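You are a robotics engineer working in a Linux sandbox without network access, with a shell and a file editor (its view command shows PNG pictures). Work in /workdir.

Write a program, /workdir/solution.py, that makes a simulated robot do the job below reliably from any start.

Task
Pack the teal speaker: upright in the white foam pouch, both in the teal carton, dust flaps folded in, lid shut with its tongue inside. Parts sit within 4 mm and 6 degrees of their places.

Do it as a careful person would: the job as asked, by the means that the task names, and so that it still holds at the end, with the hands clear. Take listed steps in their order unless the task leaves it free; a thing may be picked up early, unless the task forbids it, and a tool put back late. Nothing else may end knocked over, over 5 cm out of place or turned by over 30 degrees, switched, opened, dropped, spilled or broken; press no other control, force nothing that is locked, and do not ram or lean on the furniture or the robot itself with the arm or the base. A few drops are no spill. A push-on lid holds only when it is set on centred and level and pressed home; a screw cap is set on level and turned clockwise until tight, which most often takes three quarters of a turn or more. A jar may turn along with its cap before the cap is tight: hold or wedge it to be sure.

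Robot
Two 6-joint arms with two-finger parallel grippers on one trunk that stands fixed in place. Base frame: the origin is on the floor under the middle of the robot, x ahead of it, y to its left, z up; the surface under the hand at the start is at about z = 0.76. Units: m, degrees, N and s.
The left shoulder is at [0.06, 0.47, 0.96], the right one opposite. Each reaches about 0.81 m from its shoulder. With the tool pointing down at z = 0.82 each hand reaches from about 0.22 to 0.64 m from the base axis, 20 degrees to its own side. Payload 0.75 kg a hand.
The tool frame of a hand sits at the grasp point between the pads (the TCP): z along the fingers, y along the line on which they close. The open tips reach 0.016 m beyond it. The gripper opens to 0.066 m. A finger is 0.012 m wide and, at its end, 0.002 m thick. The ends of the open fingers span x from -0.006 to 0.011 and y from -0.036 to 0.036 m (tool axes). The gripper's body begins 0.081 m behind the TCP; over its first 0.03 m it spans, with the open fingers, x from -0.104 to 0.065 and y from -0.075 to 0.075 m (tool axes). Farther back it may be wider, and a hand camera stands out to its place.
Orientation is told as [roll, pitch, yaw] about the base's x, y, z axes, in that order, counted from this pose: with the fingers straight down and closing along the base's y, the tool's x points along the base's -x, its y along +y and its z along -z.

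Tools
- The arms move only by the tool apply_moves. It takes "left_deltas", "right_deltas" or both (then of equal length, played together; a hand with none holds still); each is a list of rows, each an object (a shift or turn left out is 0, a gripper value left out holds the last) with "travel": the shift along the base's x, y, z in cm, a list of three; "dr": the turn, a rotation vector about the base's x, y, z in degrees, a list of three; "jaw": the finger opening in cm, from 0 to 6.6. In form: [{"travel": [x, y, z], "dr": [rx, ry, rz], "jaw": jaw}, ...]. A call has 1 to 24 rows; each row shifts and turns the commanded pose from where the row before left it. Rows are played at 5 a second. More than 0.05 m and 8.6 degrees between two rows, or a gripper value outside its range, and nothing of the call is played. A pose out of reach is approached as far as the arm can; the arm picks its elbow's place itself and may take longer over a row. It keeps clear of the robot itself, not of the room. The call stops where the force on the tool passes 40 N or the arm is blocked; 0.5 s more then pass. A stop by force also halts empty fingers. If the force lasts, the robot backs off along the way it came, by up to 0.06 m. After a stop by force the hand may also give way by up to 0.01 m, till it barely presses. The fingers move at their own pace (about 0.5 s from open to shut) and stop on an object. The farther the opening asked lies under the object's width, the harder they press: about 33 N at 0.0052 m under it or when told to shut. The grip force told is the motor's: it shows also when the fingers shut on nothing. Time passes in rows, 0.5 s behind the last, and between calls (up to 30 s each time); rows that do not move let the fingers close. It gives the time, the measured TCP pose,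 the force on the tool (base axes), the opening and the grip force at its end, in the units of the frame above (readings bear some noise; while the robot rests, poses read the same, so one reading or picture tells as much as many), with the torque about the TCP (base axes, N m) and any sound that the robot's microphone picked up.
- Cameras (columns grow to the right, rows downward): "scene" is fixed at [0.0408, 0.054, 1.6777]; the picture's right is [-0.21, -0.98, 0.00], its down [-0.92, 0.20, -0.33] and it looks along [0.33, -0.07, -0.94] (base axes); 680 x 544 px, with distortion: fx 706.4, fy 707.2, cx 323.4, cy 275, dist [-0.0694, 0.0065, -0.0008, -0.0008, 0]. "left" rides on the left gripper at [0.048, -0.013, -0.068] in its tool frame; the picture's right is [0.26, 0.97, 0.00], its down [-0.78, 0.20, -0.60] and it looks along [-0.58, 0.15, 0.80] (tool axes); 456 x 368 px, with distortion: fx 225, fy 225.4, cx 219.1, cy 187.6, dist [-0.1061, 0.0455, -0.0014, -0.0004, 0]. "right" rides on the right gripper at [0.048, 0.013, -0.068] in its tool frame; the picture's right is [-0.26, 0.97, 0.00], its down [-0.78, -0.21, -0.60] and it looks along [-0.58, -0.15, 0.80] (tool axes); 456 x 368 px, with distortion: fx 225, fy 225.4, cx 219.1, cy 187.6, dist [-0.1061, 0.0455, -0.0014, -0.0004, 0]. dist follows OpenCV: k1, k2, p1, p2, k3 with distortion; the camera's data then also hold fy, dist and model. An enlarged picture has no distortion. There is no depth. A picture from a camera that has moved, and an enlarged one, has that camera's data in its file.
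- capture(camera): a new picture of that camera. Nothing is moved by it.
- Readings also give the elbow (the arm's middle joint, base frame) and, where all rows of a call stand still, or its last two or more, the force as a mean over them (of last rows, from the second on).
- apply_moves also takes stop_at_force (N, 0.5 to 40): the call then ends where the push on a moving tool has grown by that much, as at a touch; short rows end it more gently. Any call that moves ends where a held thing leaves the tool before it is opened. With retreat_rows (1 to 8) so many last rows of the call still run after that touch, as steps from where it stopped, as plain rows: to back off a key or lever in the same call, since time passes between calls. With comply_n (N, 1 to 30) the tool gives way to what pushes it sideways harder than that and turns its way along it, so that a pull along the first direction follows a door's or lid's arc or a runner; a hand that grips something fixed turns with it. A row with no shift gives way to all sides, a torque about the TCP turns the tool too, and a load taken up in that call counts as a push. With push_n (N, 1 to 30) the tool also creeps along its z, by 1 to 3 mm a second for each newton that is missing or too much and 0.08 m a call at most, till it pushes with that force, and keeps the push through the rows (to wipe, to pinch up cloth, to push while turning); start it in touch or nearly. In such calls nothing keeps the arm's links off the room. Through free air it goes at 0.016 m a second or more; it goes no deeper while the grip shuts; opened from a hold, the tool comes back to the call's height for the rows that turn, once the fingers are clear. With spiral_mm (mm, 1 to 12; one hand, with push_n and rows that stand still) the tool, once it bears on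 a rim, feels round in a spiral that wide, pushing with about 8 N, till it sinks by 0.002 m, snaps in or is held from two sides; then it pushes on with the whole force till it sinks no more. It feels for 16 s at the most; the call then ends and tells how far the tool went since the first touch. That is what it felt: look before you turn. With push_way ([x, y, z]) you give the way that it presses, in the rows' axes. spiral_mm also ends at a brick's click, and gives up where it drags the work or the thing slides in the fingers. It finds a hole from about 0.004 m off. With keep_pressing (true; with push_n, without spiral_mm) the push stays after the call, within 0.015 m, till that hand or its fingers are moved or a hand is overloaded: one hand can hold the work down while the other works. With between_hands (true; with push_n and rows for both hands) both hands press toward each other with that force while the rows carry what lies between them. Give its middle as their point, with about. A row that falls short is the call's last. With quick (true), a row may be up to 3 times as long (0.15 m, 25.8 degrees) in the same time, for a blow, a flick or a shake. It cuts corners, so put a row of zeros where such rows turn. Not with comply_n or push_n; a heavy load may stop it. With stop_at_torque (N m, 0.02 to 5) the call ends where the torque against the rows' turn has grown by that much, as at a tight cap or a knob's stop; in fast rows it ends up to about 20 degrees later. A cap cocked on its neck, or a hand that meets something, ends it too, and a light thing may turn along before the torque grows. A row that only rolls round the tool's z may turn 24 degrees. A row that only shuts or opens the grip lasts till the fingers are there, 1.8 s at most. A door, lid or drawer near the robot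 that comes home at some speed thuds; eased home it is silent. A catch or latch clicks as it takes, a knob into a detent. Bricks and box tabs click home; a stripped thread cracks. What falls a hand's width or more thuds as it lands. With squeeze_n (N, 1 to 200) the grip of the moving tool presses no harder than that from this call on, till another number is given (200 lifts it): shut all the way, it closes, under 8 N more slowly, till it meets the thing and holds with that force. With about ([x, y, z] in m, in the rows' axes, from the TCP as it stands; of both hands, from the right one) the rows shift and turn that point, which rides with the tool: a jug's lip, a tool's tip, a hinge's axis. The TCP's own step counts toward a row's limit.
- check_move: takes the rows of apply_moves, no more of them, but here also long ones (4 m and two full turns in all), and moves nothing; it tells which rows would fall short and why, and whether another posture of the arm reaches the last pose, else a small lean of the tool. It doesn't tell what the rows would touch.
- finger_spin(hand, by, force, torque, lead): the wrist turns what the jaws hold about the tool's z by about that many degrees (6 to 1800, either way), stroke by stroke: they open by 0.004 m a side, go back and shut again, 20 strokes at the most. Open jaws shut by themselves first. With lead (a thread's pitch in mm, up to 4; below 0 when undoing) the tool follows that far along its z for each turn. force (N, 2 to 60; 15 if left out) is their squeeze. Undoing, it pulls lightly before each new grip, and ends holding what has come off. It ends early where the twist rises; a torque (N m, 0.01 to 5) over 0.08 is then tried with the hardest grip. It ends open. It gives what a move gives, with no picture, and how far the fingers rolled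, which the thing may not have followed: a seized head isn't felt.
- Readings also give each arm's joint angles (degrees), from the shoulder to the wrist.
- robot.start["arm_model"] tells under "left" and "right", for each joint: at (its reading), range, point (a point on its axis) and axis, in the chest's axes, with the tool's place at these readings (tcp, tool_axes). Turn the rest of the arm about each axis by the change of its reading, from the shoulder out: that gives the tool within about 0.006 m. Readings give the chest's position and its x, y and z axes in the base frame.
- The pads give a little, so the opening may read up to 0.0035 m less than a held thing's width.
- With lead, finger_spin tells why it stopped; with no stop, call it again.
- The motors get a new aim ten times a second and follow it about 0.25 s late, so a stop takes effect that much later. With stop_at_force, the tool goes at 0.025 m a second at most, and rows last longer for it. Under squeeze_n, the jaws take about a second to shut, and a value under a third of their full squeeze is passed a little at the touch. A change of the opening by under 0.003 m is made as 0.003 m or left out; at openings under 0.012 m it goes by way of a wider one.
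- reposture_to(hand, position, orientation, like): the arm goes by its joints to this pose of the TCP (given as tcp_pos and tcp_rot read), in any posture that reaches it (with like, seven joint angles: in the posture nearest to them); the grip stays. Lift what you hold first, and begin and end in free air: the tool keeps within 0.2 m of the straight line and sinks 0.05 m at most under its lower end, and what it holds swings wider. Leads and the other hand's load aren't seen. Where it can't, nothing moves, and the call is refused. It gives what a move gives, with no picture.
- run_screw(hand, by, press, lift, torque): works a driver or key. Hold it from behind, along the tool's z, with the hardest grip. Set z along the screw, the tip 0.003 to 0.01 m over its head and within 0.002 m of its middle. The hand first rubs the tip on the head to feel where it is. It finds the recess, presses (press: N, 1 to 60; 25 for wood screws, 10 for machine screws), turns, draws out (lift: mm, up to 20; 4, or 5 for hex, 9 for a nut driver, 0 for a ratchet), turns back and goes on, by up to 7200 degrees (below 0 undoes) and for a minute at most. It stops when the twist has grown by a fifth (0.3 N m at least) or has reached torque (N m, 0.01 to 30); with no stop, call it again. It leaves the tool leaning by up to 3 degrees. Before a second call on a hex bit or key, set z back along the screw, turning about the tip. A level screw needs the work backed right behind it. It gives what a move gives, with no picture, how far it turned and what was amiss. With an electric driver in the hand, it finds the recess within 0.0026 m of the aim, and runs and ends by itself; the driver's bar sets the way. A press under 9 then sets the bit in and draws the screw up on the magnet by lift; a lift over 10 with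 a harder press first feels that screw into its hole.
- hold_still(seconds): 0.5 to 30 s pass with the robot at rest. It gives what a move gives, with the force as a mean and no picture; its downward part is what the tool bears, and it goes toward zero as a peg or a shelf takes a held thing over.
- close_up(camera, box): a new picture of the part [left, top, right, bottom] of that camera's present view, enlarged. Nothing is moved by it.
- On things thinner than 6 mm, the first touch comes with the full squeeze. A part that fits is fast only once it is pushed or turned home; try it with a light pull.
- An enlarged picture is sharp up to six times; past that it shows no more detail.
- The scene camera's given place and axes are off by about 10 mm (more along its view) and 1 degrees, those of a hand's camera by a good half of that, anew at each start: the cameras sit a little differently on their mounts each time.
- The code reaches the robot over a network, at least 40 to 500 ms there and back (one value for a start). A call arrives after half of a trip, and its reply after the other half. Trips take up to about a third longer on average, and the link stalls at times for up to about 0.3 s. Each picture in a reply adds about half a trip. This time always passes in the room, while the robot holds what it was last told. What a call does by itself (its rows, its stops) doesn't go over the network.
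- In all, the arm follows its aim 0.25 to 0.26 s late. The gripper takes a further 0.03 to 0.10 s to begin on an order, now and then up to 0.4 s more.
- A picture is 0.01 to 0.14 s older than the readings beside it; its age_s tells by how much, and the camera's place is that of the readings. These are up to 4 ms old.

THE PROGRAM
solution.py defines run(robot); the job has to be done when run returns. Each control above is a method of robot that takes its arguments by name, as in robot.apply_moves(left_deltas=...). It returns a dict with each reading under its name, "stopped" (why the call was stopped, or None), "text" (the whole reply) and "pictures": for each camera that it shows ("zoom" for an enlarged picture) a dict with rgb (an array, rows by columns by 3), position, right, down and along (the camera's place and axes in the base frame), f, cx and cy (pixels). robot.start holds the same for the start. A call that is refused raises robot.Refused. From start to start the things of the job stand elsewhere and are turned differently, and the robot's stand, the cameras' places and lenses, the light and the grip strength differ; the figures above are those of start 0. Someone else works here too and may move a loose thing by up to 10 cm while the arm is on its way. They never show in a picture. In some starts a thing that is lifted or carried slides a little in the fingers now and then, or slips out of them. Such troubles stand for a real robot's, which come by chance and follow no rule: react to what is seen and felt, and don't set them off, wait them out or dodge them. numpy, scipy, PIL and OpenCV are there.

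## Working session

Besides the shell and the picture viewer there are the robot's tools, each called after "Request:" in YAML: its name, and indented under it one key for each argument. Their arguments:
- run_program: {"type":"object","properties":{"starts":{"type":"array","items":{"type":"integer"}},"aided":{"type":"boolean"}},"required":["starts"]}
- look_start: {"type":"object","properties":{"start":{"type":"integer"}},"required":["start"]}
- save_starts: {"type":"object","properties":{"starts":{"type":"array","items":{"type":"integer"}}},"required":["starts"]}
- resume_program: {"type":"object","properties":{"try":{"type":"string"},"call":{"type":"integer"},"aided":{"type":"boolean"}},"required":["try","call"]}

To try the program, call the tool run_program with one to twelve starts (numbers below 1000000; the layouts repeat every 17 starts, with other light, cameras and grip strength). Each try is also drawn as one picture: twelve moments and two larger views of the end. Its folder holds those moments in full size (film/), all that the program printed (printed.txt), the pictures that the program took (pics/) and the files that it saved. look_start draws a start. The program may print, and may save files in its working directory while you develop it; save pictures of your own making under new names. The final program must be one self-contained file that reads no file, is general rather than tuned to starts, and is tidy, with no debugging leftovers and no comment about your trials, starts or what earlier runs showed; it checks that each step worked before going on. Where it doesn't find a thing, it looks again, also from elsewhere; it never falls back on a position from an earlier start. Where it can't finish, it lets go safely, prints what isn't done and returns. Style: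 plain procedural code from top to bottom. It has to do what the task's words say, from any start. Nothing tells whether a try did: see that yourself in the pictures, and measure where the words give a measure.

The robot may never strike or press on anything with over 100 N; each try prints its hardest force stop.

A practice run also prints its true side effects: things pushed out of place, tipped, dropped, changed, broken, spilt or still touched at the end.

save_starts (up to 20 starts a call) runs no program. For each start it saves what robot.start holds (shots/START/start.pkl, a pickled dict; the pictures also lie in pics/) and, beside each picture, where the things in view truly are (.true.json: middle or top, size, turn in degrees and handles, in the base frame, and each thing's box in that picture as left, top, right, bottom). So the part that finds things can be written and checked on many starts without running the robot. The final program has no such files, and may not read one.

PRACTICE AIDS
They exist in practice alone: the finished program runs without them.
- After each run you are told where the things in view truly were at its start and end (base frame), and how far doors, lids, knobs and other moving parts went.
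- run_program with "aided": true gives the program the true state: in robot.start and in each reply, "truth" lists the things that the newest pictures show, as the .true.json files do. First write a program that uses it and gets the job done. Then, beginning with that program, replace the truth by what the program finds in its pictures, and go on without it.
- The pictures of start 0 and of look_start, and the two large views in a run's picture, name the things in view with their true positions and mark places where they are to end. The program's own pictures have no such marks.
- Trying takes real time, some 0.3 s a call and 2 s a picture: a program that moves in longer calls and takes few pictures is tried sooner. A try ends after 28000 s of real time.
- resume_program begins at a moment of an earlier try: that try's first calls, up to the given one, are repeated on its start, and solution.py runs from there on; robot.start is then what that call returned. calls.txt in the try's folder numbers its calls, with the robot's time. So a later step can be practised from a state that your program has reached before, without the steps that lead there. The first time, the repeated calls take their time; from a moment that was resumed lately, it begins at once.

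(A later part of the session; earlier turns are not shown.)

Request:
run_program:
  starts: [3]
  aided: true

```text
start 3: the program ran to its end; ended at 120 s after 105 calls; force stops 0; side effects: none; picture: runs/007_start3/film.png
truly, at the start (base frame, m): teal carton middle [0.371, 0.135, 0.819], turned 3.0 degrees; white foam pouch middle [0.44, -0.2, 0.805], turned 123.0 degrees; teal speaker middle [0.32, -0.077, 0.808], turned 30.0 degrees; left teal dust flap middle [0.438, 0.137, 0.889], turned to 132.0 degrees (shut 0.0, open 90.0); right teal dust flap middle [0.304, 0.13, 0.889], turned to 132.0 degrees (shut 0.0, open 90.0); teal carton lid middle [0.374, 0.076, 0.899], turned to 140.1 degrees (shut 0.0, open 90.0); tongue of the teal carton middle [0.375, 0.056, 0.926], turned to 100.0 degrees (shut 90.0, open 0.0); right dust flap middle [0.621, 0.218, 0.894], turned to 90.0 degrees (shut 0.0, open 90.0); volume knob middle [0.554, 0.033, 0.85], turned to 60.0 degrees (shut 0.0, open 120.0); tuck flap middle [0.653, 0.163, 0.952], turned to 12.0 degrees (shut 90.0, open 0.0); left dust flap middle [0.623, 0.106, 0.894], turned to 90.0 degrees (shut 0.0, open 90.0); carton lid middle [0.655, 0.163, 0.911], turned to 90.0 degrees (shut 0.0, open 90.0); power key middle [0.557, 0.006, 0.846], slid to -0.0 (shut 0.0, open 0.002); speaker carton middle [0.621, 0.162, 0.819], turned 91.0 degrees; portable speaker middle [0.555, 0.009, 0.802], turned -86.0 degrees; right dust flap middle [0.695, 0.225, 0.894], turned to 90.0 degrees (shut 0.0, open 90.0)
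truly, at the end (base frame, m): teal carton middle [0.371, 0.135, 0.819], turned 3.0 degrees; white foam pouch middle [0.437, -0.206, 0.805], turned 122.0 degrees; teal speaker middle [0.438, -0.209, 0.812], turned -58.0 degrees; power key middle [0.562, -0.114, 0.846], slid to -0.0 (shut 0.0, open 0.002); carrying strap middle [0.555, -0.156, 0.809], turned to -0.0 degrees (shut 0.0, open 180.0); portable speaker middle [0.565, -0.231, 0.802], turned -87.0 degrees; volume knob middle [0.563, -0.087, 0.85], turned to 60.0 degrees (shut 0.0, open 120.0); portable speaker middle [0.56, -0.111, 0.802], turned -96.0 degrees; carrying strap middle [0.558, -0.036, 0.809], turned to -0.0 degrees (shut 0.0, open 180.0); power key middle [0.557, 0.006, 0.846], slid to -0.0 (shut 0.0, open 0.002); tongue of the teal carton middle [0.375, 0.056, 0.926], turned to 100.0 degrees (shut 90.0, open 0.0); volume knob middle [0.554, 0.033, 0.85], turned to 60.0 degrees (shut 0.0, open 120.0); portable speaker middle [0.555, 0.009, 0.802], turned -86.0 degrees; teal carton lid middle [0.374, 0.076, 0.899], turned to 140.1 degrees (shut 0.0, open 90.0); check scale middle [0.36, -0.43, 0.769], turned -90.0 degrees; left teal dust flap middle [0.438, 0.137, 0.889], turned to 132.0 degrees (shut 0.0, open 90.0)
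truly, parts that move: left teal dust flap turns from 0 (shut) to 90 (open) degrees: 132 at the start, 132 to 132 on the way, 132 at the end; right teal dust flap turns from 0 (shut) to 90 (open) degrees: 132 at the start, 132 to 132 on the way, 132 at the end; teal carton lid turns from 0 (shut) to 90 (open) degrees: 140.1 at the start, 140.1 to 140.1 on the way, 140.1 at the end; tongue of the teal carton turns from 90 (shut) to 0 (open) degrees: 100 at the start, 100 to 100 on the way, 100 at the end; right dust flap turns from 0 (shut) to 90 (open) degrees: 90 at the start, 90 to 90 on the way, 90 at the end; volume knob turns from 0 (shut) to 120 (open) degrees: 60 at the start, 60 to 60 on the way, 60 at the end; tuck flap turns from 90 (shut) to 0 (open) degrees: 12 at the start, 12 to 12 on the way, 12 at the end; left dust flap turns from 0 (shut) to 90 (open) degrees: 90 at the start, 90 to 90 on the way, 90 at the end
```

```bash
cd /workdir/runs; cd $(ls | tail -1); cat dbg.txt | cut -c1-260
```

```text
[1] (np.float64(0.30580356440041706), np.float64(0.30000128333058845), np.float64(0.19974831663871415), np.float64(0.19578002650305415)) [0.06 0.47 0.96]
[2] (np.float64(0.30583171843352025), np.float64(0.3000057832775895), np.float64(0.1997766002313584), np.float64(0.19590264942445976)) [ 0.06 -0.47  0.96]
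[4] speaker 0.7338709677419355 [-6.79 -1.    0.    0.    0.   -0.24] 2.9650635719299316
[5] pouch 1.0 [-3.13  7.    0.    0.    0.   -0.47] 4.0424487590789795
[6] carton 0.8813559322033898 [-3.49 -2.79  0.    0.    0.   -0.68] 16.347550630569458
[7] fingers r q0.89 [-6.76 -0.32 -5.82 -0.03  0.01  0.2 ]
[9] fingers r q0.95 [-6.69 -0.35 -5.71  0.   -0.01  0.16]
[10] look r pouch fit 6 q1.00 change [  5.39 -10.27   0.39  -0.73] tilt [0.   0.08] ('vs truth', array([ 2.18, -3.31,  0.39, -1.19]))
[12] fingers r q0.93 [-6.71 -0.37 -5.63 -0.01  0.02  0.21]
[13] look r pouch fit 8 q1.00 change [ 0.64 -0.8  -0.2   0.44] tilt [0.06 0.16] ('vs truth', array([ 2.81, -4.12,  0.19, -0.75]))
[15] look r pouch fit 9 q1.00 change [ 0.08  0.61 -0.06  0.14] tilt [-0.08 -0.1 ] ('vs truth', array([ 2.9 , -3.51,  0.13, -0.61]))
[17] look r pouch fit 10 q1.00 change [0.25 0.1  0.03 0.29] tilt [-0.05 -0.02] ('vs truth', array([ 3.15, -3.41,  0.16, -0.32]))
[19] look r pouch fit 11 q1.00 change [-0.08 -0.35 -0.07  0.11] tilt [0.08 0.18] ('vs truth', array([ 3.07, -3.77,  0.09, -0.21]))
[19] [ 0.   -0.13 -0.02  1.67 -0.92 -0.8 ] [-0.64 -0.25 -0.16 -0.38 -0.13 -0.08]
[21] look r speaker fit 12 q1.00 change [ 8.77  3.94 -1.51  0.32] tilt [ 1.4  -1.78] ('vs truth', array([ 2.  ,  2.91, -1.51,  0.07]))
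[23] look r speaker fit 13 q1.00 change [-0.01 -0.35  1.2  -0.12] tilt [ 0.75 -0.81] ('vs truth', array([ 1.99,  2.56, -0.31, -0.04]))
[24]   settle 0 from [ 0.2  0.2 -0.3] to [ 0.2  0.2 -0.3] [-0.  -0.1  0.1]
[33]   settle 8 from [ 0.  -1.2  1.3] to [-1.3 -0.4 -0.9] [-0.2  0.2  0.2]
[34] 0.0515 29.4 car [371, 135, 819] 3.0 t0 f+ 132.0 f- 132.0 lid 140.1 pou [440, -200, 805] 123.0 t0 spe [320, -77, 808] 30.0 t0 tongue 100.0
[35] inhand 0.96 [1.97 0.17 1.33 0.3  0.04 0.16] est [320.53 -73.1  807.58   0.35   0.49  29.86] car [371, 135, 819] 3.0 t0 f+ 132.0 f- 132.0 lid 140.1 pou [440, -200, 805] 123.0 t0 spe [320, -77, 808] 30.0 t0 tongue 100.0
[37] inhand 0.97 [1.92 0.42 1.29 0.46 0.13 0.22] est [322.63 -72.64 924.65  -0.16   0.52  31.04] car [371, 135, 819] 3.0 t0 f+ 132.0 f- 132.0 lid 140.1 pou [440, -200, 805] 123.0 t0 spe [322, -77, 925] 31.0 t1 tongue 100.0
[40] look r pouch fit 16 q1.00 change [-0.04  0.07  0.26 -0.14] tilt [-0.14  0.46] ('vs truth', array([ 3.03, -3.7 ,  0.35, -0.34]))
[42] look r pouch fit 17 q1.00 change [-0.18 -0.06  0.29 -0.37] tilt [-0.05  0.12] ('vs truth', array([ 2.88, -3.83,  0.38, -0.58]))
[44] look r pouch fit 18 q0.99 change [-2.01  0.59  0.54 -0.11] tilt [-0.26  0.07] ('vs truth', array([ 1.06, -3.17,  0.63, -0.32]))
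[47] look r pouch fit 19 q1.00 change [-1.86  0.32  0.38 -0.26] tilt [-0.13 -0.07] ('vs truth', array([ 1.21, -3.44,  0.47, -0.46]))
[49] look r pouch fit 20 q0.95 change [-1.61  0.41  0.36 -0.39] tilt [-0.15  0.1 ] ('vs truth', array([ 1.45, -3.35,  0.45, -0.6 ]))
[51] look r pouch fit 21 q1.00 change [-1.75  0.48  0.16 -0.41] tilt [-0.23  0.12] ('vs truth', array([ 1.32, -3.28,  0.25, -0.62]))
[52] inhand 0.97 [ 1.86 -0.3   1.12  0.01  0.17  0.12] est [ 358.2  -250.4   934.76    0.4    -0.08  -56.86] car [371, 135, 819] 3.0 t0 f+ 132.0 f- 132.0 lid 140.1 pou [440, -200, 805] 123.0 t0 spe [355, -254, 935] -57.0 t0 tongue 100.0
[61]   settle 8 from [ 1.  -4.3 -6.8] to [2.1 0.5 2.1] [-0.7 -0.2 -0.2]
[62] inhand 0.98 [ 1.71 -0.22  1.21  0.04  0.25  0.08] est [ 443.81 -194.76  920.34    0.52   -0.54  -57.08] car [371, 135, 819] 3.0 t0 f+ 132.0 f- 132.0 lid 140.1 pou [440, -200, 805] 123.0 t0 spe [441, -199, 920] -57.0 t1 tongue 100.0
[71]   settle 8 from [-3.4  1.8 -0.9] to [-2.9  0.  -0.6] [0.3 0.4 0.1]
[72] inhand 0.97 [ 1.71 -0.16  1.21  0.07  0.24  0.1 ] est [ 440.45 -195.45  903.48   -0.16    0.54  -57.38] car [371, 135, 819] 3.0 t0 f+ 132.0 f- 132.0 lid 140.1 pou [440, -200, 805] 123.0 t0 spe [438, -200, 903] -57.0 t1 tongue 100.0
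[81]   settle 8 from [ 1.2 -0.4 -0.5] to [-0.9 -1.9 -2.8] [ 0.5 -0.4 -0.3]
[82] inhand 0.98 [ 1.73 -0.03  1.23  0.17  0.21  0.1 ] est [ 441.33 -195.96  890.25   -0.7    -0.2   -56.9 ] car [371, 135, 819] 3.0 t0 f+ 132.0 f- 132.0 lid 140.1 pou [440, -200, 805] 123.0 t0 spe [439, -201, 890] -57.0 t1 tongue 100.0
[91]   settle 8 from [2.  0.9 0.4] to [0.2 1.4 0.7] [-0.3  0.4  0.1]
[92] inhand 0.96 [ 1.68 -0.07  1.22  0.13  0.28  0.1 ] est [ 442.68 -194.31  868.58    0.4     0.36  -57.37] car [371, 135, 819] 3.0 t0 f+ 132.0 f- 132.0 lid 140.1 pou [440, -200, 805] 123.0 t0 spe [440, -199, 868] -57.0 t0 tongue 100.0
[101]   settle 8 from [-0.1 -0.5  1.2] to [-0.8 -2.5 -0.4] [ 0.5 -0.3 -0.1]
[102] inhand 0.98 [ 1.87 -0.12  1.13  0.13  0.17  0.11] est [ 441.81 -197.21  831.62   -0.76   -0.19  -57.19] car [371, 135, 819] 3.0 t0 f+ 132.0 f- 132.0 lid 140.1 pou [439, -201, 805] 123.0 t0 spe [439, -201, 832] -57.0 t1 tongue 100.0
[103] car [371, 135, 819] 3.0 t0 f+ 132.0 f- 132.0 lid 140.1 pou [437, -206, 805] 122.0 t0 spe [438, -209, 812] -58.0 t0 tongue 100.0
[105] car [371, 135, 819] 3.0 t0 f+ 132.0 f- 132.0 lid 140.1 pou [437, -206, 805] 122.0 t0 spe [438, -209, 812] -58.0 t0 tongue 100.0 647.0130853652954
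```

```bash
cd /workdir; ls; wc -l src/*.py dev/*.py; cat src/a_base.py src/b_shapes.py
```

```text
__pycache__
dev
main.py
pics
runs
shots
solution.py
src
start0
   87 src/a_base.py
  105 src/b_shapes.py
  181 src/c_vision.py
  161 src/d_arm.py
  138 src/e_look.py
   51 dev/ba.py
   62 dev/dbg.py
   27 dev/fing.py
    7 dev/fing2.py
   29 dev/kin.py
   90 dev/lib.py
   12 dev/mont.py
   17 dev/t1.py
  189 dev/vis.py
 1156 total
"""Pack the teal speaker into the foam pouch and the teal carton, and shut the carton.

The things are found by fitting their outlines to pictures. Each hand calibrates itself
from its own camera before it touches anything, and every step is checked by a new look.
Poses are 4x4 matrices, lengths are in metres and angles in radians.
"""
import itertools

import cv2
import numpy as np
from numpy.linalg import inv, norm
from scipy.optimize import least_squares
from scipy.spatial.transform import Rotation

DEG = np.pi / 180
TABLE = 0.76


class Trouble(Exception):
    """A step did not go as meant; the job goes on from a new look at the bench."""


# ---------------------------------------------------------------- geometry

def rx(a):
    c, s = np.cos(a), np.sin(a)
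    return np.array([[1, 0, 0], [0, c, -s], [0, s, c]])


def ry(a):
    c, s = np.cos(a), np.sin(a)
    return np.array([[c, 0, s], [0, 1, 0], [-s, 0, c]])


def rz(a):
    c, s = np.cos(a), np.sin(a)
    return np.array([[c, -s, 0], [s, c, 0], [0, 0, 1]])


def frame(R=np.eye(3), p=(0, 0, 0)):
    T = np.eye(4)
    T[:3, :3], T[:3, 3] = R, p
    return T


def shift(x=0, y=0, z=0):
    return frame(p=(x, y, z))


def apply(T, points):
    return np.asarray(points) @ T[:3, :3].T + T[:3, 3]


def unit(v):
    return v / np.maximum(norm(v, axis=-1, keepdims=True), 1e-12)


def turn(vector):
    return Rotation.from_rotvec(vector).as_matrix()


def from_six(x):
    return frame(turn(x[3:]), x[:3])


def to_six(T):
    return np.r_[T[:3, 3], Rotation.from_matrix(T[:3, :3]).as_rotvec()]


def blend(A, B, u):
    step = to_six(inv(A) @ B)
    return A @ from_six(u * step)


def yaw_of(T):
    return np.arctan2(T[1, 0] - T[0, 1], T[0, 0] + T[1, 1])


def tilt_of(T):
    return np.arccos(np.clip(T[2, 2], -1, 1))


def levelled(T, height):
    """The pose stood upright about the point at that height on its axis."""
    return frame(rz(yaw_of(T)), apply(T, [0, 0, height]) - [0, 0, height])


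# ---------------------------------------------------------------- shapes
# A mesh has vertices V, triangles F, their colours C and edges E (two vertices, two
# triangles). A thing's frame lies in the middle of its foot, with x along its length.

NOTHING, DARK, SHADE, WHITE, TEAL = range(5)
HEIGHT = {'speaker': 0.085, 'pouch': 0.090, 'carton': 0.117}
HALF_SIZE = {'speaker': (0.0435, 0.026), 'pouch': (0.0504, 0.031), 'carton': (0.0565, 0.035)}
FLAP_HINGE, FLAP_LENGTH = (0.0555, 0.116), 0.038
LID_HINGE, LID_LENGTH = (-0.034, 0.118), 0.0667
OPEN_FOLDS = np.array([132, 132, 140, 100]) * DEG    # flap at +x, flap at -x, lid, tongue
TIP = np.array([0.0036, 0, 0.016])                   # middle of the fingertips, tool axes
WIDE = 0.066


def loft(loops, colours, T=np.eye(4)):
    """A closed mesh through loops of points; colours are: first cap, each band, last cap."""
    n, last = len(loops[0]), (len(loops) - 1) * len(loops[0])
    faces = [(0, i + 1, i, colours[0]) for i in range(1, n - 1)]
    faces += [(last, last + i, last + i + 1, colours[-1]) for i in range(1, n - 1)]
    for k, i in itertools.product(range(len(loops) - 1), range(n)):
        a, b = k * n + i, k * n + (i + 1) % n
        faces += [(a, b, b + n, colours[k + 1]), (a, b + n, a + n, colours[k + 1])]
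    V, F, C = apply(T, np.concatenate(loops)), np.array(faces)[:, :3], np.array(faces)[:, 3]
    if np.linalg.det(V[F]).sum() < 0:
        F = F[:, ::-1]
    sides = {}
    for f, corners in enumerate(F):
        for i in range(3):
            sides.setdefault(tuple(sorted((corners[i], corners[i - 1]))), []).append(f)
    return dict(V=V, F=F, C=C, E=np.array([ends + tuple(f) for ends, f in sides.items()]))


def join(meshes):
    nv = np.cumsum([0] + [len(m['V']) for m in meshes])
    nf = np.cumsum([0] + [len(m['F']) for m in meshes])
    return dict(V=np.concatenate([m['V'] for m in meshes]),
                C=np.concatenate([m['C'] for m in meshes]),
                F=np.concatenate([m['F'] + v for m, v in zip(meshes, nv)]),
                E=np.concatenate([m['E'] + [v, v, f, f] for m, v, f in zip(meshes, nv, nf)]))


def moved(mesh, T):
    return dict(mesh, V=apply(T, mesh['V']))


def rect(x0, x1, y0, y1):
    return [(x0, y0), (x1, y0), (x1, y1), (x0, y1)]


def rounded(a, b, r, z, n=4):
    return [(sx * (a - r) + r * np.cos(u + k * np.pi / 2), sy * (b - r) + r * np.sin(u + k * np.pi / 2), z)
            for k, (sx, sy) in enumerate([(1, 1), (-1, 1), (-1, -1), (1, -1)])
            for u in np.linspace(0, np.pi / 2, n)]


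def slab(outline, z0, z1, colours, T=np.eye(4)):
    return loft([[(x, y, z) for x, y in outline] for z in (z0, z1)], colours, T)


def speaker_mesh():
    a, b, h, r = HALF_SIZE['speaker'][0], 0.0252, HEIGHT['speaker'], 0.0062
    levels = [(r - r * np.sin(u), r - r * np.cos(u)) for u in np.linspace(0.12, np.pi / 2, 4)]
    levels += [(inset, h - z) for inset, z in levels[::-1]]
    body = loft([rounded(a - i, b - i, r - i, z) for i, z in levels], [TEAL] * 9)
    grille = loft([rounded(0.0392, 0.0378, 0.004, y, 3) for y in (0.023, 0.0268)], [DARK] * 3,
                  frame(rx(np.pi / 2), [0, 0, 0.042]))
    knob = slab([(0.0104 * np.cos(u) - 0.0121, 0.0104 * np.sin(u)) for u in np.arange(16) * np.pi / 8],
                h, 0.0953, [DARK] * 3)
    key = slab(rect(0.0098, 0.0254, -0.0058, 0.0058), h, 0.0867, [DARK] * 3)
    return join([body, grille, knob, key])


def pouch_mesh():
    (a, b), h, r, w = HALF_SIZE['pouch'], HEIGHT['pouch'], 0.0077, 0.0031
    return loft([rounded(a, b, r, 0), rounded(a, b, r, h), rounded(a - w, b - w, r - w, h),
                 rounded(a - w, b - w, r - w, w)], [WHITE, WHITE, WHITE, SHADE, SHADE])


def carton_mesh(folds=OPEN_FOLDS):
    (a, b), h, w, band, up = HALF_SIZE['carton'], HEIGHT['carton'], 0.0015, 0.096, rx(np.pi / 2)
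    parts = [slab(rect(-a, a, -b, b), 0, w, [DARK, DARK, SHADE]),
             slab(rect(-a, a, 0, h), b - w, b, [SHADE, SHADE, WHITE], frame(up)),
             slab(rect(-a, a, 0, band), b - w, b, [SHADE, SHADE, WHITE], frame(rz(np.pi) @ up)),
             slab(rect(-a, a, band, h), b - w, b, [SHADE, SHADE, TEAL], frame(rz(np.pi) @ up))]
    for end, fold in zip((1, -1), folds):
        parts.append(slab(rect(-b, b, 0, FLAP_HINGE[1]), a - w, a + 1e-5, [SHADE, TEAL, TEAL],
                          frame(rz(end * np.pi / 2) @ up)))
        flap = [(0, -0.033), (-end * FLAP_LENGTH, -0.0297), (-end * FLAP_LENGTH, 0.020), (0, 0.0335)]
        parts.append(slab(flap, -w / 2, w / 2, [WHITE] * 3,
                          frame(ry(end * fold), [end * FLAP_HINGE[0], 0, FLAP_HINGE[1]])))
    lid = frame(rx(folds[2]), [0, *LID_HINGE])
    tongue = [(-0.0545, 0), (0.0545, 0), (0.0545, 0.008), (0.048, 0.016), (-0.048, 0.016), (-0.0545, 0.008)]
    parts.append(slab(rect(-a, a, 0, LID_LENGTH), -w / 2, w / 2, [WHITE] * 3, lid))
    parts.append(slab(tongue, -w / 2, w / 2, [WHITE] * 3, lid @ frame(rx(-folds[3]), [0, LID_LENGTH, 0])))
    return join(parts)


def fingers_mesh(gap):
    sections = [(0.016, rect(-0.0014, 0.0086, -0.0002, 0.0016)),
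                (-0.038, rect(-0.0222, 0.018, 0.0059, 0.0291)),
                (-0.060, rect(-0.030, 0.026, 0.008, 0.032))]
    return join([loft([[(x, side * (gap / 2 + y), z) for x, y in outline] for z, outline in sections],
                      [DARK] * 4) for side in (1, -1)])
```

```bash
cd /workdir; cat src/c_vision.py src/d_arm.py
```

```text
# ---------------------------------------------------------------- vision
# Poses and meshes in this part are in the camera's frame.

def camera_of(pic):
    x = unit(np.asarray(pic['right']))
    z = unit(pic['along'] - x * (x @ pic['along']))
    return frame(np.stack([x, np.cross(z, x), z], 1), pic['position'])


def pixels(pic, P):
    z = np.maximum(P[..., 2], 1e-3)
    x, y = P[..., 0] / z, P[..., 1] / z
    if 'dist' in pic:
        k1, k2, p1, p2, k3 = pic['dist']
        r2 = np.minimum(x * x + y * y, 3)
        g = 1 + r2 * (k1 + r2 * (k2 + r2 * k3))
        x, y = (x * g + 2 * p1 * x * y + p2 * (r2 + 2 * x * x),
                y * g + p1 * (r2 + 2 * y * y) + 2 * p2 * x * y)
    return np.stack([pic['f'] * x + pic['cx'], pic.get('fy', pic['f']) * y + pic['cy']], -1)


def in_view(pic, uv, margin=4):
    return ((uv > margin) & (uv < np.array(pic['rgb'].shape[1::-1]) - 1 - margin)).all(-1)


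def channels(pic):
    """Whiteness, tealness and log brightness of a picture."""
    if 'channels' not in pic:
        rgb = cv2.GaussianBlur(pic['rgb'].astype(np.float32), (0, 0), 0.8) / 255
        teal = np.clip(rgb[..., 1:].min(2) - rgb[..., 0], 0, 1) * 1.6
        pic['channels'] = np.stack([rgb.min(2), teal, np.log(rgb.mean(2) + 0.1)], -1)
    return pic['channels']


def sample(image, uv):
    rows = np.float32(uv).reshape(-1, uv.shape[-2], 2)
    values = [cv2.remap(image, part, None, cv2.INTER_LINEAR, borderMode=cv2.BORDER_REPLICATE)
              for part in np.array_split(rows, 1 + len(rows) // 30000)]
    return np.concatenate(values).reshape(uv.shape[:-1] + image.shape[2:])


def first_hit(mesh, rays):
    """How far along each ray the mesh is met (in ray lengths), and its colour there."""
    corners = mesh['V'][mesh['F']]
    volume = np.linalg.det(corners)
    front = volume < 0
    corners = corners[front]
    a, b, c = (np.float32(rays) @ np.float32(np.cross(corners[:, i], corners[:, i - 1]).T) for i in range(3))
    nearness = np.where((a >= 0) & (b >= 0) & (c >= 0), (a + b + c) / -volume[front], 0)
    best = nearness.max(1)
    return 1 / np.maximum(best, 1e-6), np.where(best > 0, mesh['C'][front][nearness.argmax(1)], NOTHING)


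def pick_rows(table, keep):
    return {key: column[keep] for key, column in table.items()}


def outline(mesh, T, others=(), step=0.003):
    """The visible edge points P of a mesh at pose T, in the mesh's own frame.

    The normal N points from the colour 'low' to the colour 'high'.
    """
    mesh = moved(mesh, T)
    V, E, C = mesh['V'], mesh['E'], mesh['C']
    front = np.linalg.det(V[mesh['F']]) < 0
    one, two = front[E[:, 2]], front[E[:, 3]]
    E = E[(one != two) | (one & two & (C[E[:, 2]] != C[E[:, 3]]))]
    start, span = V[E[:, 0]], V[E[:, 1]] - V[E[:, 0]]
    count = np.round(norm(np.cross(unit(start), span), axis=1) / step + 0.15).astype(int)
    k = np.repeat(np.arange(len(E)), count)
    u = (np.concatenate([np.arange(n) for n in count]) + 0.5) / count[k]
    P = start[k] + u[:, None] * span[k]
    N = unit(np.cross(P, span[k]))
    depth, colour = first_hit(join([mesh, *others]), np.concatenate([P + 0.0006 * N, P - 0.0006 * N, P]))
    hidden = (1 - depth.reshape(3, -1)) * norm(P, axis=1)
    a, b, _ = colour.reshape(3, -1)
    keep = (a != b) & (hidden[2] < 0.0015) & (hidden.max(0) < 0.008) & (P[:, 2] > 0.02)
    N = np.where((a > b)[:, None], N, -N)
    return pick_rows(dict(P=apply(inv(T), P), N=N @ T[:3, :3], high=np.maximum(a, b), low=np.minimum(a, b)), keep)


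def is_strong(edges):
    """Which edge points have a bright colour against a dark one, or teal against any."""
    return (edges['high'] == TEAL) | ((edges['high'] > DARK) & (edges['low'] <= DARK))


def on_screen(pic, T, edges):
    P = apply(T, edges['P'])
    uv = pixels(pic, P)
    along = unit(pixels(pic, P + 1e-4 * np.cross(unit(P), edges['N'] @ T[:3, :3].T)) - uv)
    return uv, np.stack([along[:, 1], -along[:, 0]], 1)


def match_edges(pic, T, edges, reach):
    """For each edge point, the picture's edge within reach pixels: its place, normal and weight."""
    uv, n = on_screen(pic, T, edges)
    each = np.arange(len(uv))
    s = np.arange(-int(reach) - 3.0, int(reach) + 4)
    line = uv[:, None] + s[None, :, None] * n[:, None]
    profile = sum(sample(channels(pic), line + k * (n[:, None, ::-1] * [1, -1])) for k in (-1.5, 0, 1.5)) / 3
    kind = np.select([edges['high'] == TEAL, edges['high'] == DARK], [1, 2], 0)
    rise = (profile[:, 2:] - profile[:, :-2])[each, :, kind]
    rise = np.where((kind == 2)[:, None], np.abs(rise), rise)
    peak = (rise[:, 1:-1] >= rise[:, 2:]) & (rise[:, 1:-1] >= rise[:, :-2])
    j = (peak * np.minimum(rise[:, 1:-1], 0.25) * np.exp(-0.7 * (s[2:-2] / reach) ** 2)).argmax(1)
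    a, b, c = (rise[each, j + k] for k in range(3))
    offset = s[j + 2] + np.clip(0.5 * (a - c) / np.minimum(a - 2 * b + c, -1e-6), -0.5, 0.5)
    weight = np.clip((b - 0.015) / 0.08, 0, 1) * peak[each, j] * in_view(pic, uv)
    weight *= np.where((edges['high'] == WHITE) & (edges['low'] == SHADE), 0.5, 1)
    return uv + offset[:, None] * n, n, weight


def fit(pic, mesh, T, others=(), spread=(0.03, 0.1), reach=0.008, use=None):
    """Refine a pose by the picture's edges; spread tells how far it may shift and turn.

    Returns the pose and the share of the visible outline that the picture bears out.
    """
    middle = frame(p=mesh['V'].mean(0))
    before, after, x = T @ middle, inv(middle), np.zeros(6)
    prior = np.diag(np.repeat(spread, 3) ** -2.0)
    scale = pic['f'] / norm(before[:3, 3])
    for width in np.geomspace(reach, 0.0008, 7):
        width = max(width * scale, 2.5)
        edges = outline(mesh, T, others)
        edges = pick_rows(edges, use(edges) if use else edges['high'] > DARK)
        if len(edges['P']) < 10:
            return T, 0
        goal, n, weight = match_edges(pic, T, edges, width)

        def miss(x):
            return ((pixels(pic, apply(before @ from_six(x) @ after, edges['P'])) - goal) * n).sum(1)

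        for part in (0.6, 0.4, 0.3, 0.25):
            r = miss(x)
            J = np.stack([miss(x + 1e-5 * v) - r for v in np.eye(6)], 1) / 1e-5
            w = weight / (1 + (r / (part * width)) ** 2) ** 2 / (0.6 * width) ** 2
            x = x - np.linalg.solve(J.T @ (J * w[:, None]) + prior, J.T @ (w * r) + prior @ x)
        T = before @ from_six(x) @ after
    counted = in_view(pic, goal) & (True if use else is_strong(edges))
    good = (np.abs(miss(x)) < max(1.5, 0.0008 * scale)) & (weight > 0.2)
    return T, (good & counted).sum() / max(counted.sum(), 30)


def search(pic, mesh, T, shifts, yaws, others=()):
    """The best of the shifts for each yaw about the pose T, as (score, pose), best first."""
    found = []
    for yaw in yaws:
        U = T @ frame(rz(yaw))
        edges = outline(mesh, U, others, step=0.007)
        edges = pick_rows(edges, is_strong(edges))
        if len(edges['P']) < 10:
            continue
        across = on_screen(pic, U, edges)[1] * max(1.5, 0.0025 * pic['f'] / norm(U[:3, 3]))
        uv = pixels(pic, apply(U, edges['P'])[None] + (shifts @ T[:3, :3].T)[:, None])
        rise = sample(channels(pic), uv + across) - sample(channels(pic), uv - across)
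        rise = np.where(edges['high'] == TEAL, rise[..., 1], rise[..., 0]) * in_view(pic, uv)
        score = np.clip(rise / 0.25, -1, 1).mean(1)
        found.append((score.max(), T @ frame(rz(yaw), shifts[score.argmax()])))
    return sorted(found, key=lambda entry: -entry[0])


def grid(span, step, axes=2):
    line = np.arange(-span, span + step / 2, step)
    return np.stack(np.meshgrid(line, line, line if axes == 3 else 0), -1).reshape(-1, 3)


def enlarge(robot, name, lens, points, margin=6):
    """An enlarged picture round some points, or None if they are out of the camera's view."""
    size = np.array(lens['rgb'].shape[1::-1])
    uv = pixels(lens, points)
    low, high = np.maximum(uv.min(0) - margin, 0), np.minimum(uv.max(0) + margin, size)
    if (high - low).min() < 20:
        return None
    return robot.close_up(camera=name, box=[int(v) for v in (*low, *high)])['pictures']['zoom']


def padded(mesh, pad):
    """The corners of a box round the mesh."""
    return np.array(list(itertools.product(*zip(mesh['V'].min(0) - pad, mesh['V'].max(0) + pad))))


# ---------------------------------------------------------------- arms
# The joints' readings are off by constant angles ('offset'), and the camera sits off its
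# given place ('mount'). Both are found from pictures. 'hand' poses are true ones.

DOWN = np.diag([-1.0, 1.0, -1.0])
TOOL_AXES = ry(-np.pi / 2) @ DOWN
PLAY = np.array([0.33, 0.85, 0.33, 0.25, 0.25, 0.3]) * DEG    # half the friction's dead band
LOWEST = np.array([-170, -100, 26, -170, 15, -171]) * DEG
HIGHEST = np.array([170, 66, 165, 170, 122, 171]) * DEG


def forward(arm, q):
    upper, fore, tool, crank = arm['links']
    R = rz(q[0]) @ ry(q[1] + q[2] - np.pi / 2)
    wrist = arm['shoulder'] + (rz(q[0]) @ ry(q[1] + crank))[:, 2] * upper + R[:, 0] * fore
    R = R @ rx(q[3]) @ ry(q[4]) @ rx(q[5]) @ TOOL_AXES
    return frame(R, wrist + tool * R[:, 2])


def inverse(arm, T):
    """The joint angles for a tool pose; out of reach, the arm comes out stretched."""
    upper, fore, tool, crank = arm['links']
    w = T[:3, 3] - tool * T[:3, 2] - arm['shoulder']
    d = min(norm(w), upper + fore - 1e-6)
    waist = np.arctan2(w[1], w[0])
    lift = np.arctan2(norm(w[:2]), w[2]) - np.arccos((upper**2 + d * d - fore**2) / (2 * upper * d)) - crank
    elbow = np.arccos((d * d - upper**2 - fore**2) / (2 * upper * fore)) + crank
    M = (rz(waist) @ ry(lift + elbow - np.pi / 2)).T @ T[:3, :3] @ TOOL_AXES.T
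    return np.array([waist, lift, elbow, np.arctan2(M[1, 0], -M[2, 0]), np.arccos(np.clip(M[0, 0], -1, 1)),
                     np.arctan2(M[0, 1], M[0, 2])])


def tool_read(reply, side):
    R = Rotation.from_euler('xyz', reply[side + '_tcp_rot'], degrees=True).as_matrix()
    return frame(R @ DOWN, reply[side + '_tcp_pos'])


def new_arm(robot, side):
    model, chest = robot.start['arm_model'][side], np.array(robot.start['chest position'])
    shoulder, elbow, wrist = (np.array(model['point'][i]) for i in (1, 3, 5))
    crank = np.arctan2(norm((elbow - shoulder)[:2]) * np.sign((elbow - shoulder)[:2] @ (wrist - shoulder)[:2]),
                       (elbow - shoulder)[2]) - model['at'][1] * DEG
    tool, lens = tool_read(robot.start, side), robot.start['pictures'][side]
    given = inv(tool) @ camera_of(lens)
    arm = dict(robot=robot, side=side, shoulder=np.round(chest + shoulder, 3), lens=lens,
               links=(norm(elbow - shoulder), norm(wrist - elbow), norm(model['tcp'] - wrist), crank),
               given=given, mount=given, offset=np.zeros(6), trim=np.eye(4), views=[], held=None,
               aim=tool, lead=np.zeros(6), way=np.zeros(6), gap=robot.start[side + '_grip_width'])
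    arm['q'] = inverse(arm, tool)
    return arm


def hand(arm, q=None):
    return forward(arm, (arm['q'] if q is None else q) + arm['offset']) @ arm['trim']


def joints_for(arm, H):
    return inverse(arm, H @ inv(arm['trim'])) - arm['offset']


def reaches(arm, H, spare=0):
    q = joints_for(arm, H)
    return bool((q > LOWEST + spare).all() and (q < HIGHEST - spare).all())


def drive(arm, path, jaw=None, touching=False, **options):
    """Play a path of joint angles, with the command leading each joint through its friction."""
    side, lead, way, mark = arm['side'], arm['lead'], arm['way'], arm['q']
    rows, aims = [], []
    for q in path:
        new_way = np.where(np.abs(q - mark) > 0.06 * DEG, np.sign(q - mark), way)
        mark = np.where((q - mark) * new_way > 0, q, mark)
        lead, way = lead + (new_way - way) * PLAY, new_way
        last, aim = (aims or [arm['aim']])[-1], forward(arm, q + lead)
        step = to_six(inv(last) @ aim)
        count = int(max(norm(step[:3]) / 0.048, norm(step[3:]) / (8.4 * DEG))) + 1
        travel, spin = last[:3, :3] @ step[:3] * 100 / count, last[:3, :3] @ step[3:] / DEG / count
        rows += [dict(travel=travel.tolist(), dr=spin.tolist()) for _ in range(count)]
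        aims.append(aim)
    if jaw is not None:
        rows[0]['jaw'] = jaw * 100
    for first in range(0, len(rows), 24):
        reply = arm['robot'].apply_moves(**{side + '_deltas': rows[first:first + 24]}, **options)
        if reply['stopped']:
            break
    tool = tool_read(reply, side)
    arm.update(q=inverse(arm, tool), gap=reply[side + '_grip_width'], aim=aims[-1], way=way, lead=lead)
    if reply['stopped']:
        arm.update(aim=tool, way=np.zeros(6), lead=np.zeros(6))
        raise Trouble('the %s arm was stopped: %s' % (side, reply['stopped']))
    if not touching:
        arm['lead'] = np.clip(q + lead - arm['q'], -5 * DEG, 5 * DEG)
    return reply


def eased(count):
    """Shares of a way that begin and end gently."""
    speed = np.minimum(1, np.minimum(np.arange(1, count + 3), np.arange(count + 2, 0, -1)) / 3)
    return np.cumsum(speed) / speed.sum()


def line_to(arm, H, step, start=None):
    """Joint angles along a straight line to the pose H, with the wrist kept within its range."""
    qa = arm['q'] if start is None else joints_for(arm, start)
    qb = joints_for(arm, H)
    A, B = hand(arm, np.r_[qa[:5], 0]), hand(arm, np.r_[qb[:5], 0])
    count = int(max(norm(B[:3, 3] - A[:3, 3]) / step, np.abs(qb - qa).max() / (250 * DEG * step))) + 1
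    path = []
    for u in eased(count):
        spin = (1 - u) * qa[5] + u * qb[5]
        q = joints_for(arm, blend(A, B, u))
        path.append(np.r_[q[:5], spin + q[5]])
    return path


def move(arm, poses, step=0.03, **options):
    """Go in straight lines through some poses."""
    path = []
    for start, H in zip([None, *poses], poses):
        path += line_to(arm, H, step, start)
    return drive(arm, path, **options)


def settle(arm, H, point=TIP, within=0.0006, tries=8):
    """Correct by the readings till that point of the hand is in its place."""
    for _ in range(tries):
        now = hand(arm)
        miss = (apply(now, point) - apply(H, point)) * [1, 1, 0.5]
        if norm(miss) < within and norm(to_six(inv(H) @ now)[3:]) < 800 * DEG * within:
            break
        drive(arm, [joints_for(arm, H)])


def set_jaw(arm, gap, **options):
    return drive(arm, [arm['q']] * 3, jaw=gap, touching=True, **options)


def parked(arm):
    out = np.sign(arm['shoulder'][1])
    return frame(DOWN, [0.30, 0.50 * out, 1.05])


def raised(H, z):
    return shift(z=max(0, z - H[2, 3])) @ H


def park(arm):
    if norm(hand(arm)[:3, 3] - parked(arm)[:3, 3]) > 0.03:
        move(arm, [clear_above(arm), parked(arm)], step=0.045, jaw=WIDE)


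def clear_above(arm):
    """A pose over the hand's present one with the fingers above all things."""
    H = raised(hand(arm), TABLE + 0.22)
    inward = unit((arm['shoulder'] - H[:3, 3]) * [1, 1, 0])
    for back in np.arange(0, 0.12, 0.005):
        if joints_for(arm, frame(p=back * inward) @ H)[2] > LOWEST[2]:
            break
    return frame(p=back * inward) @ H
```

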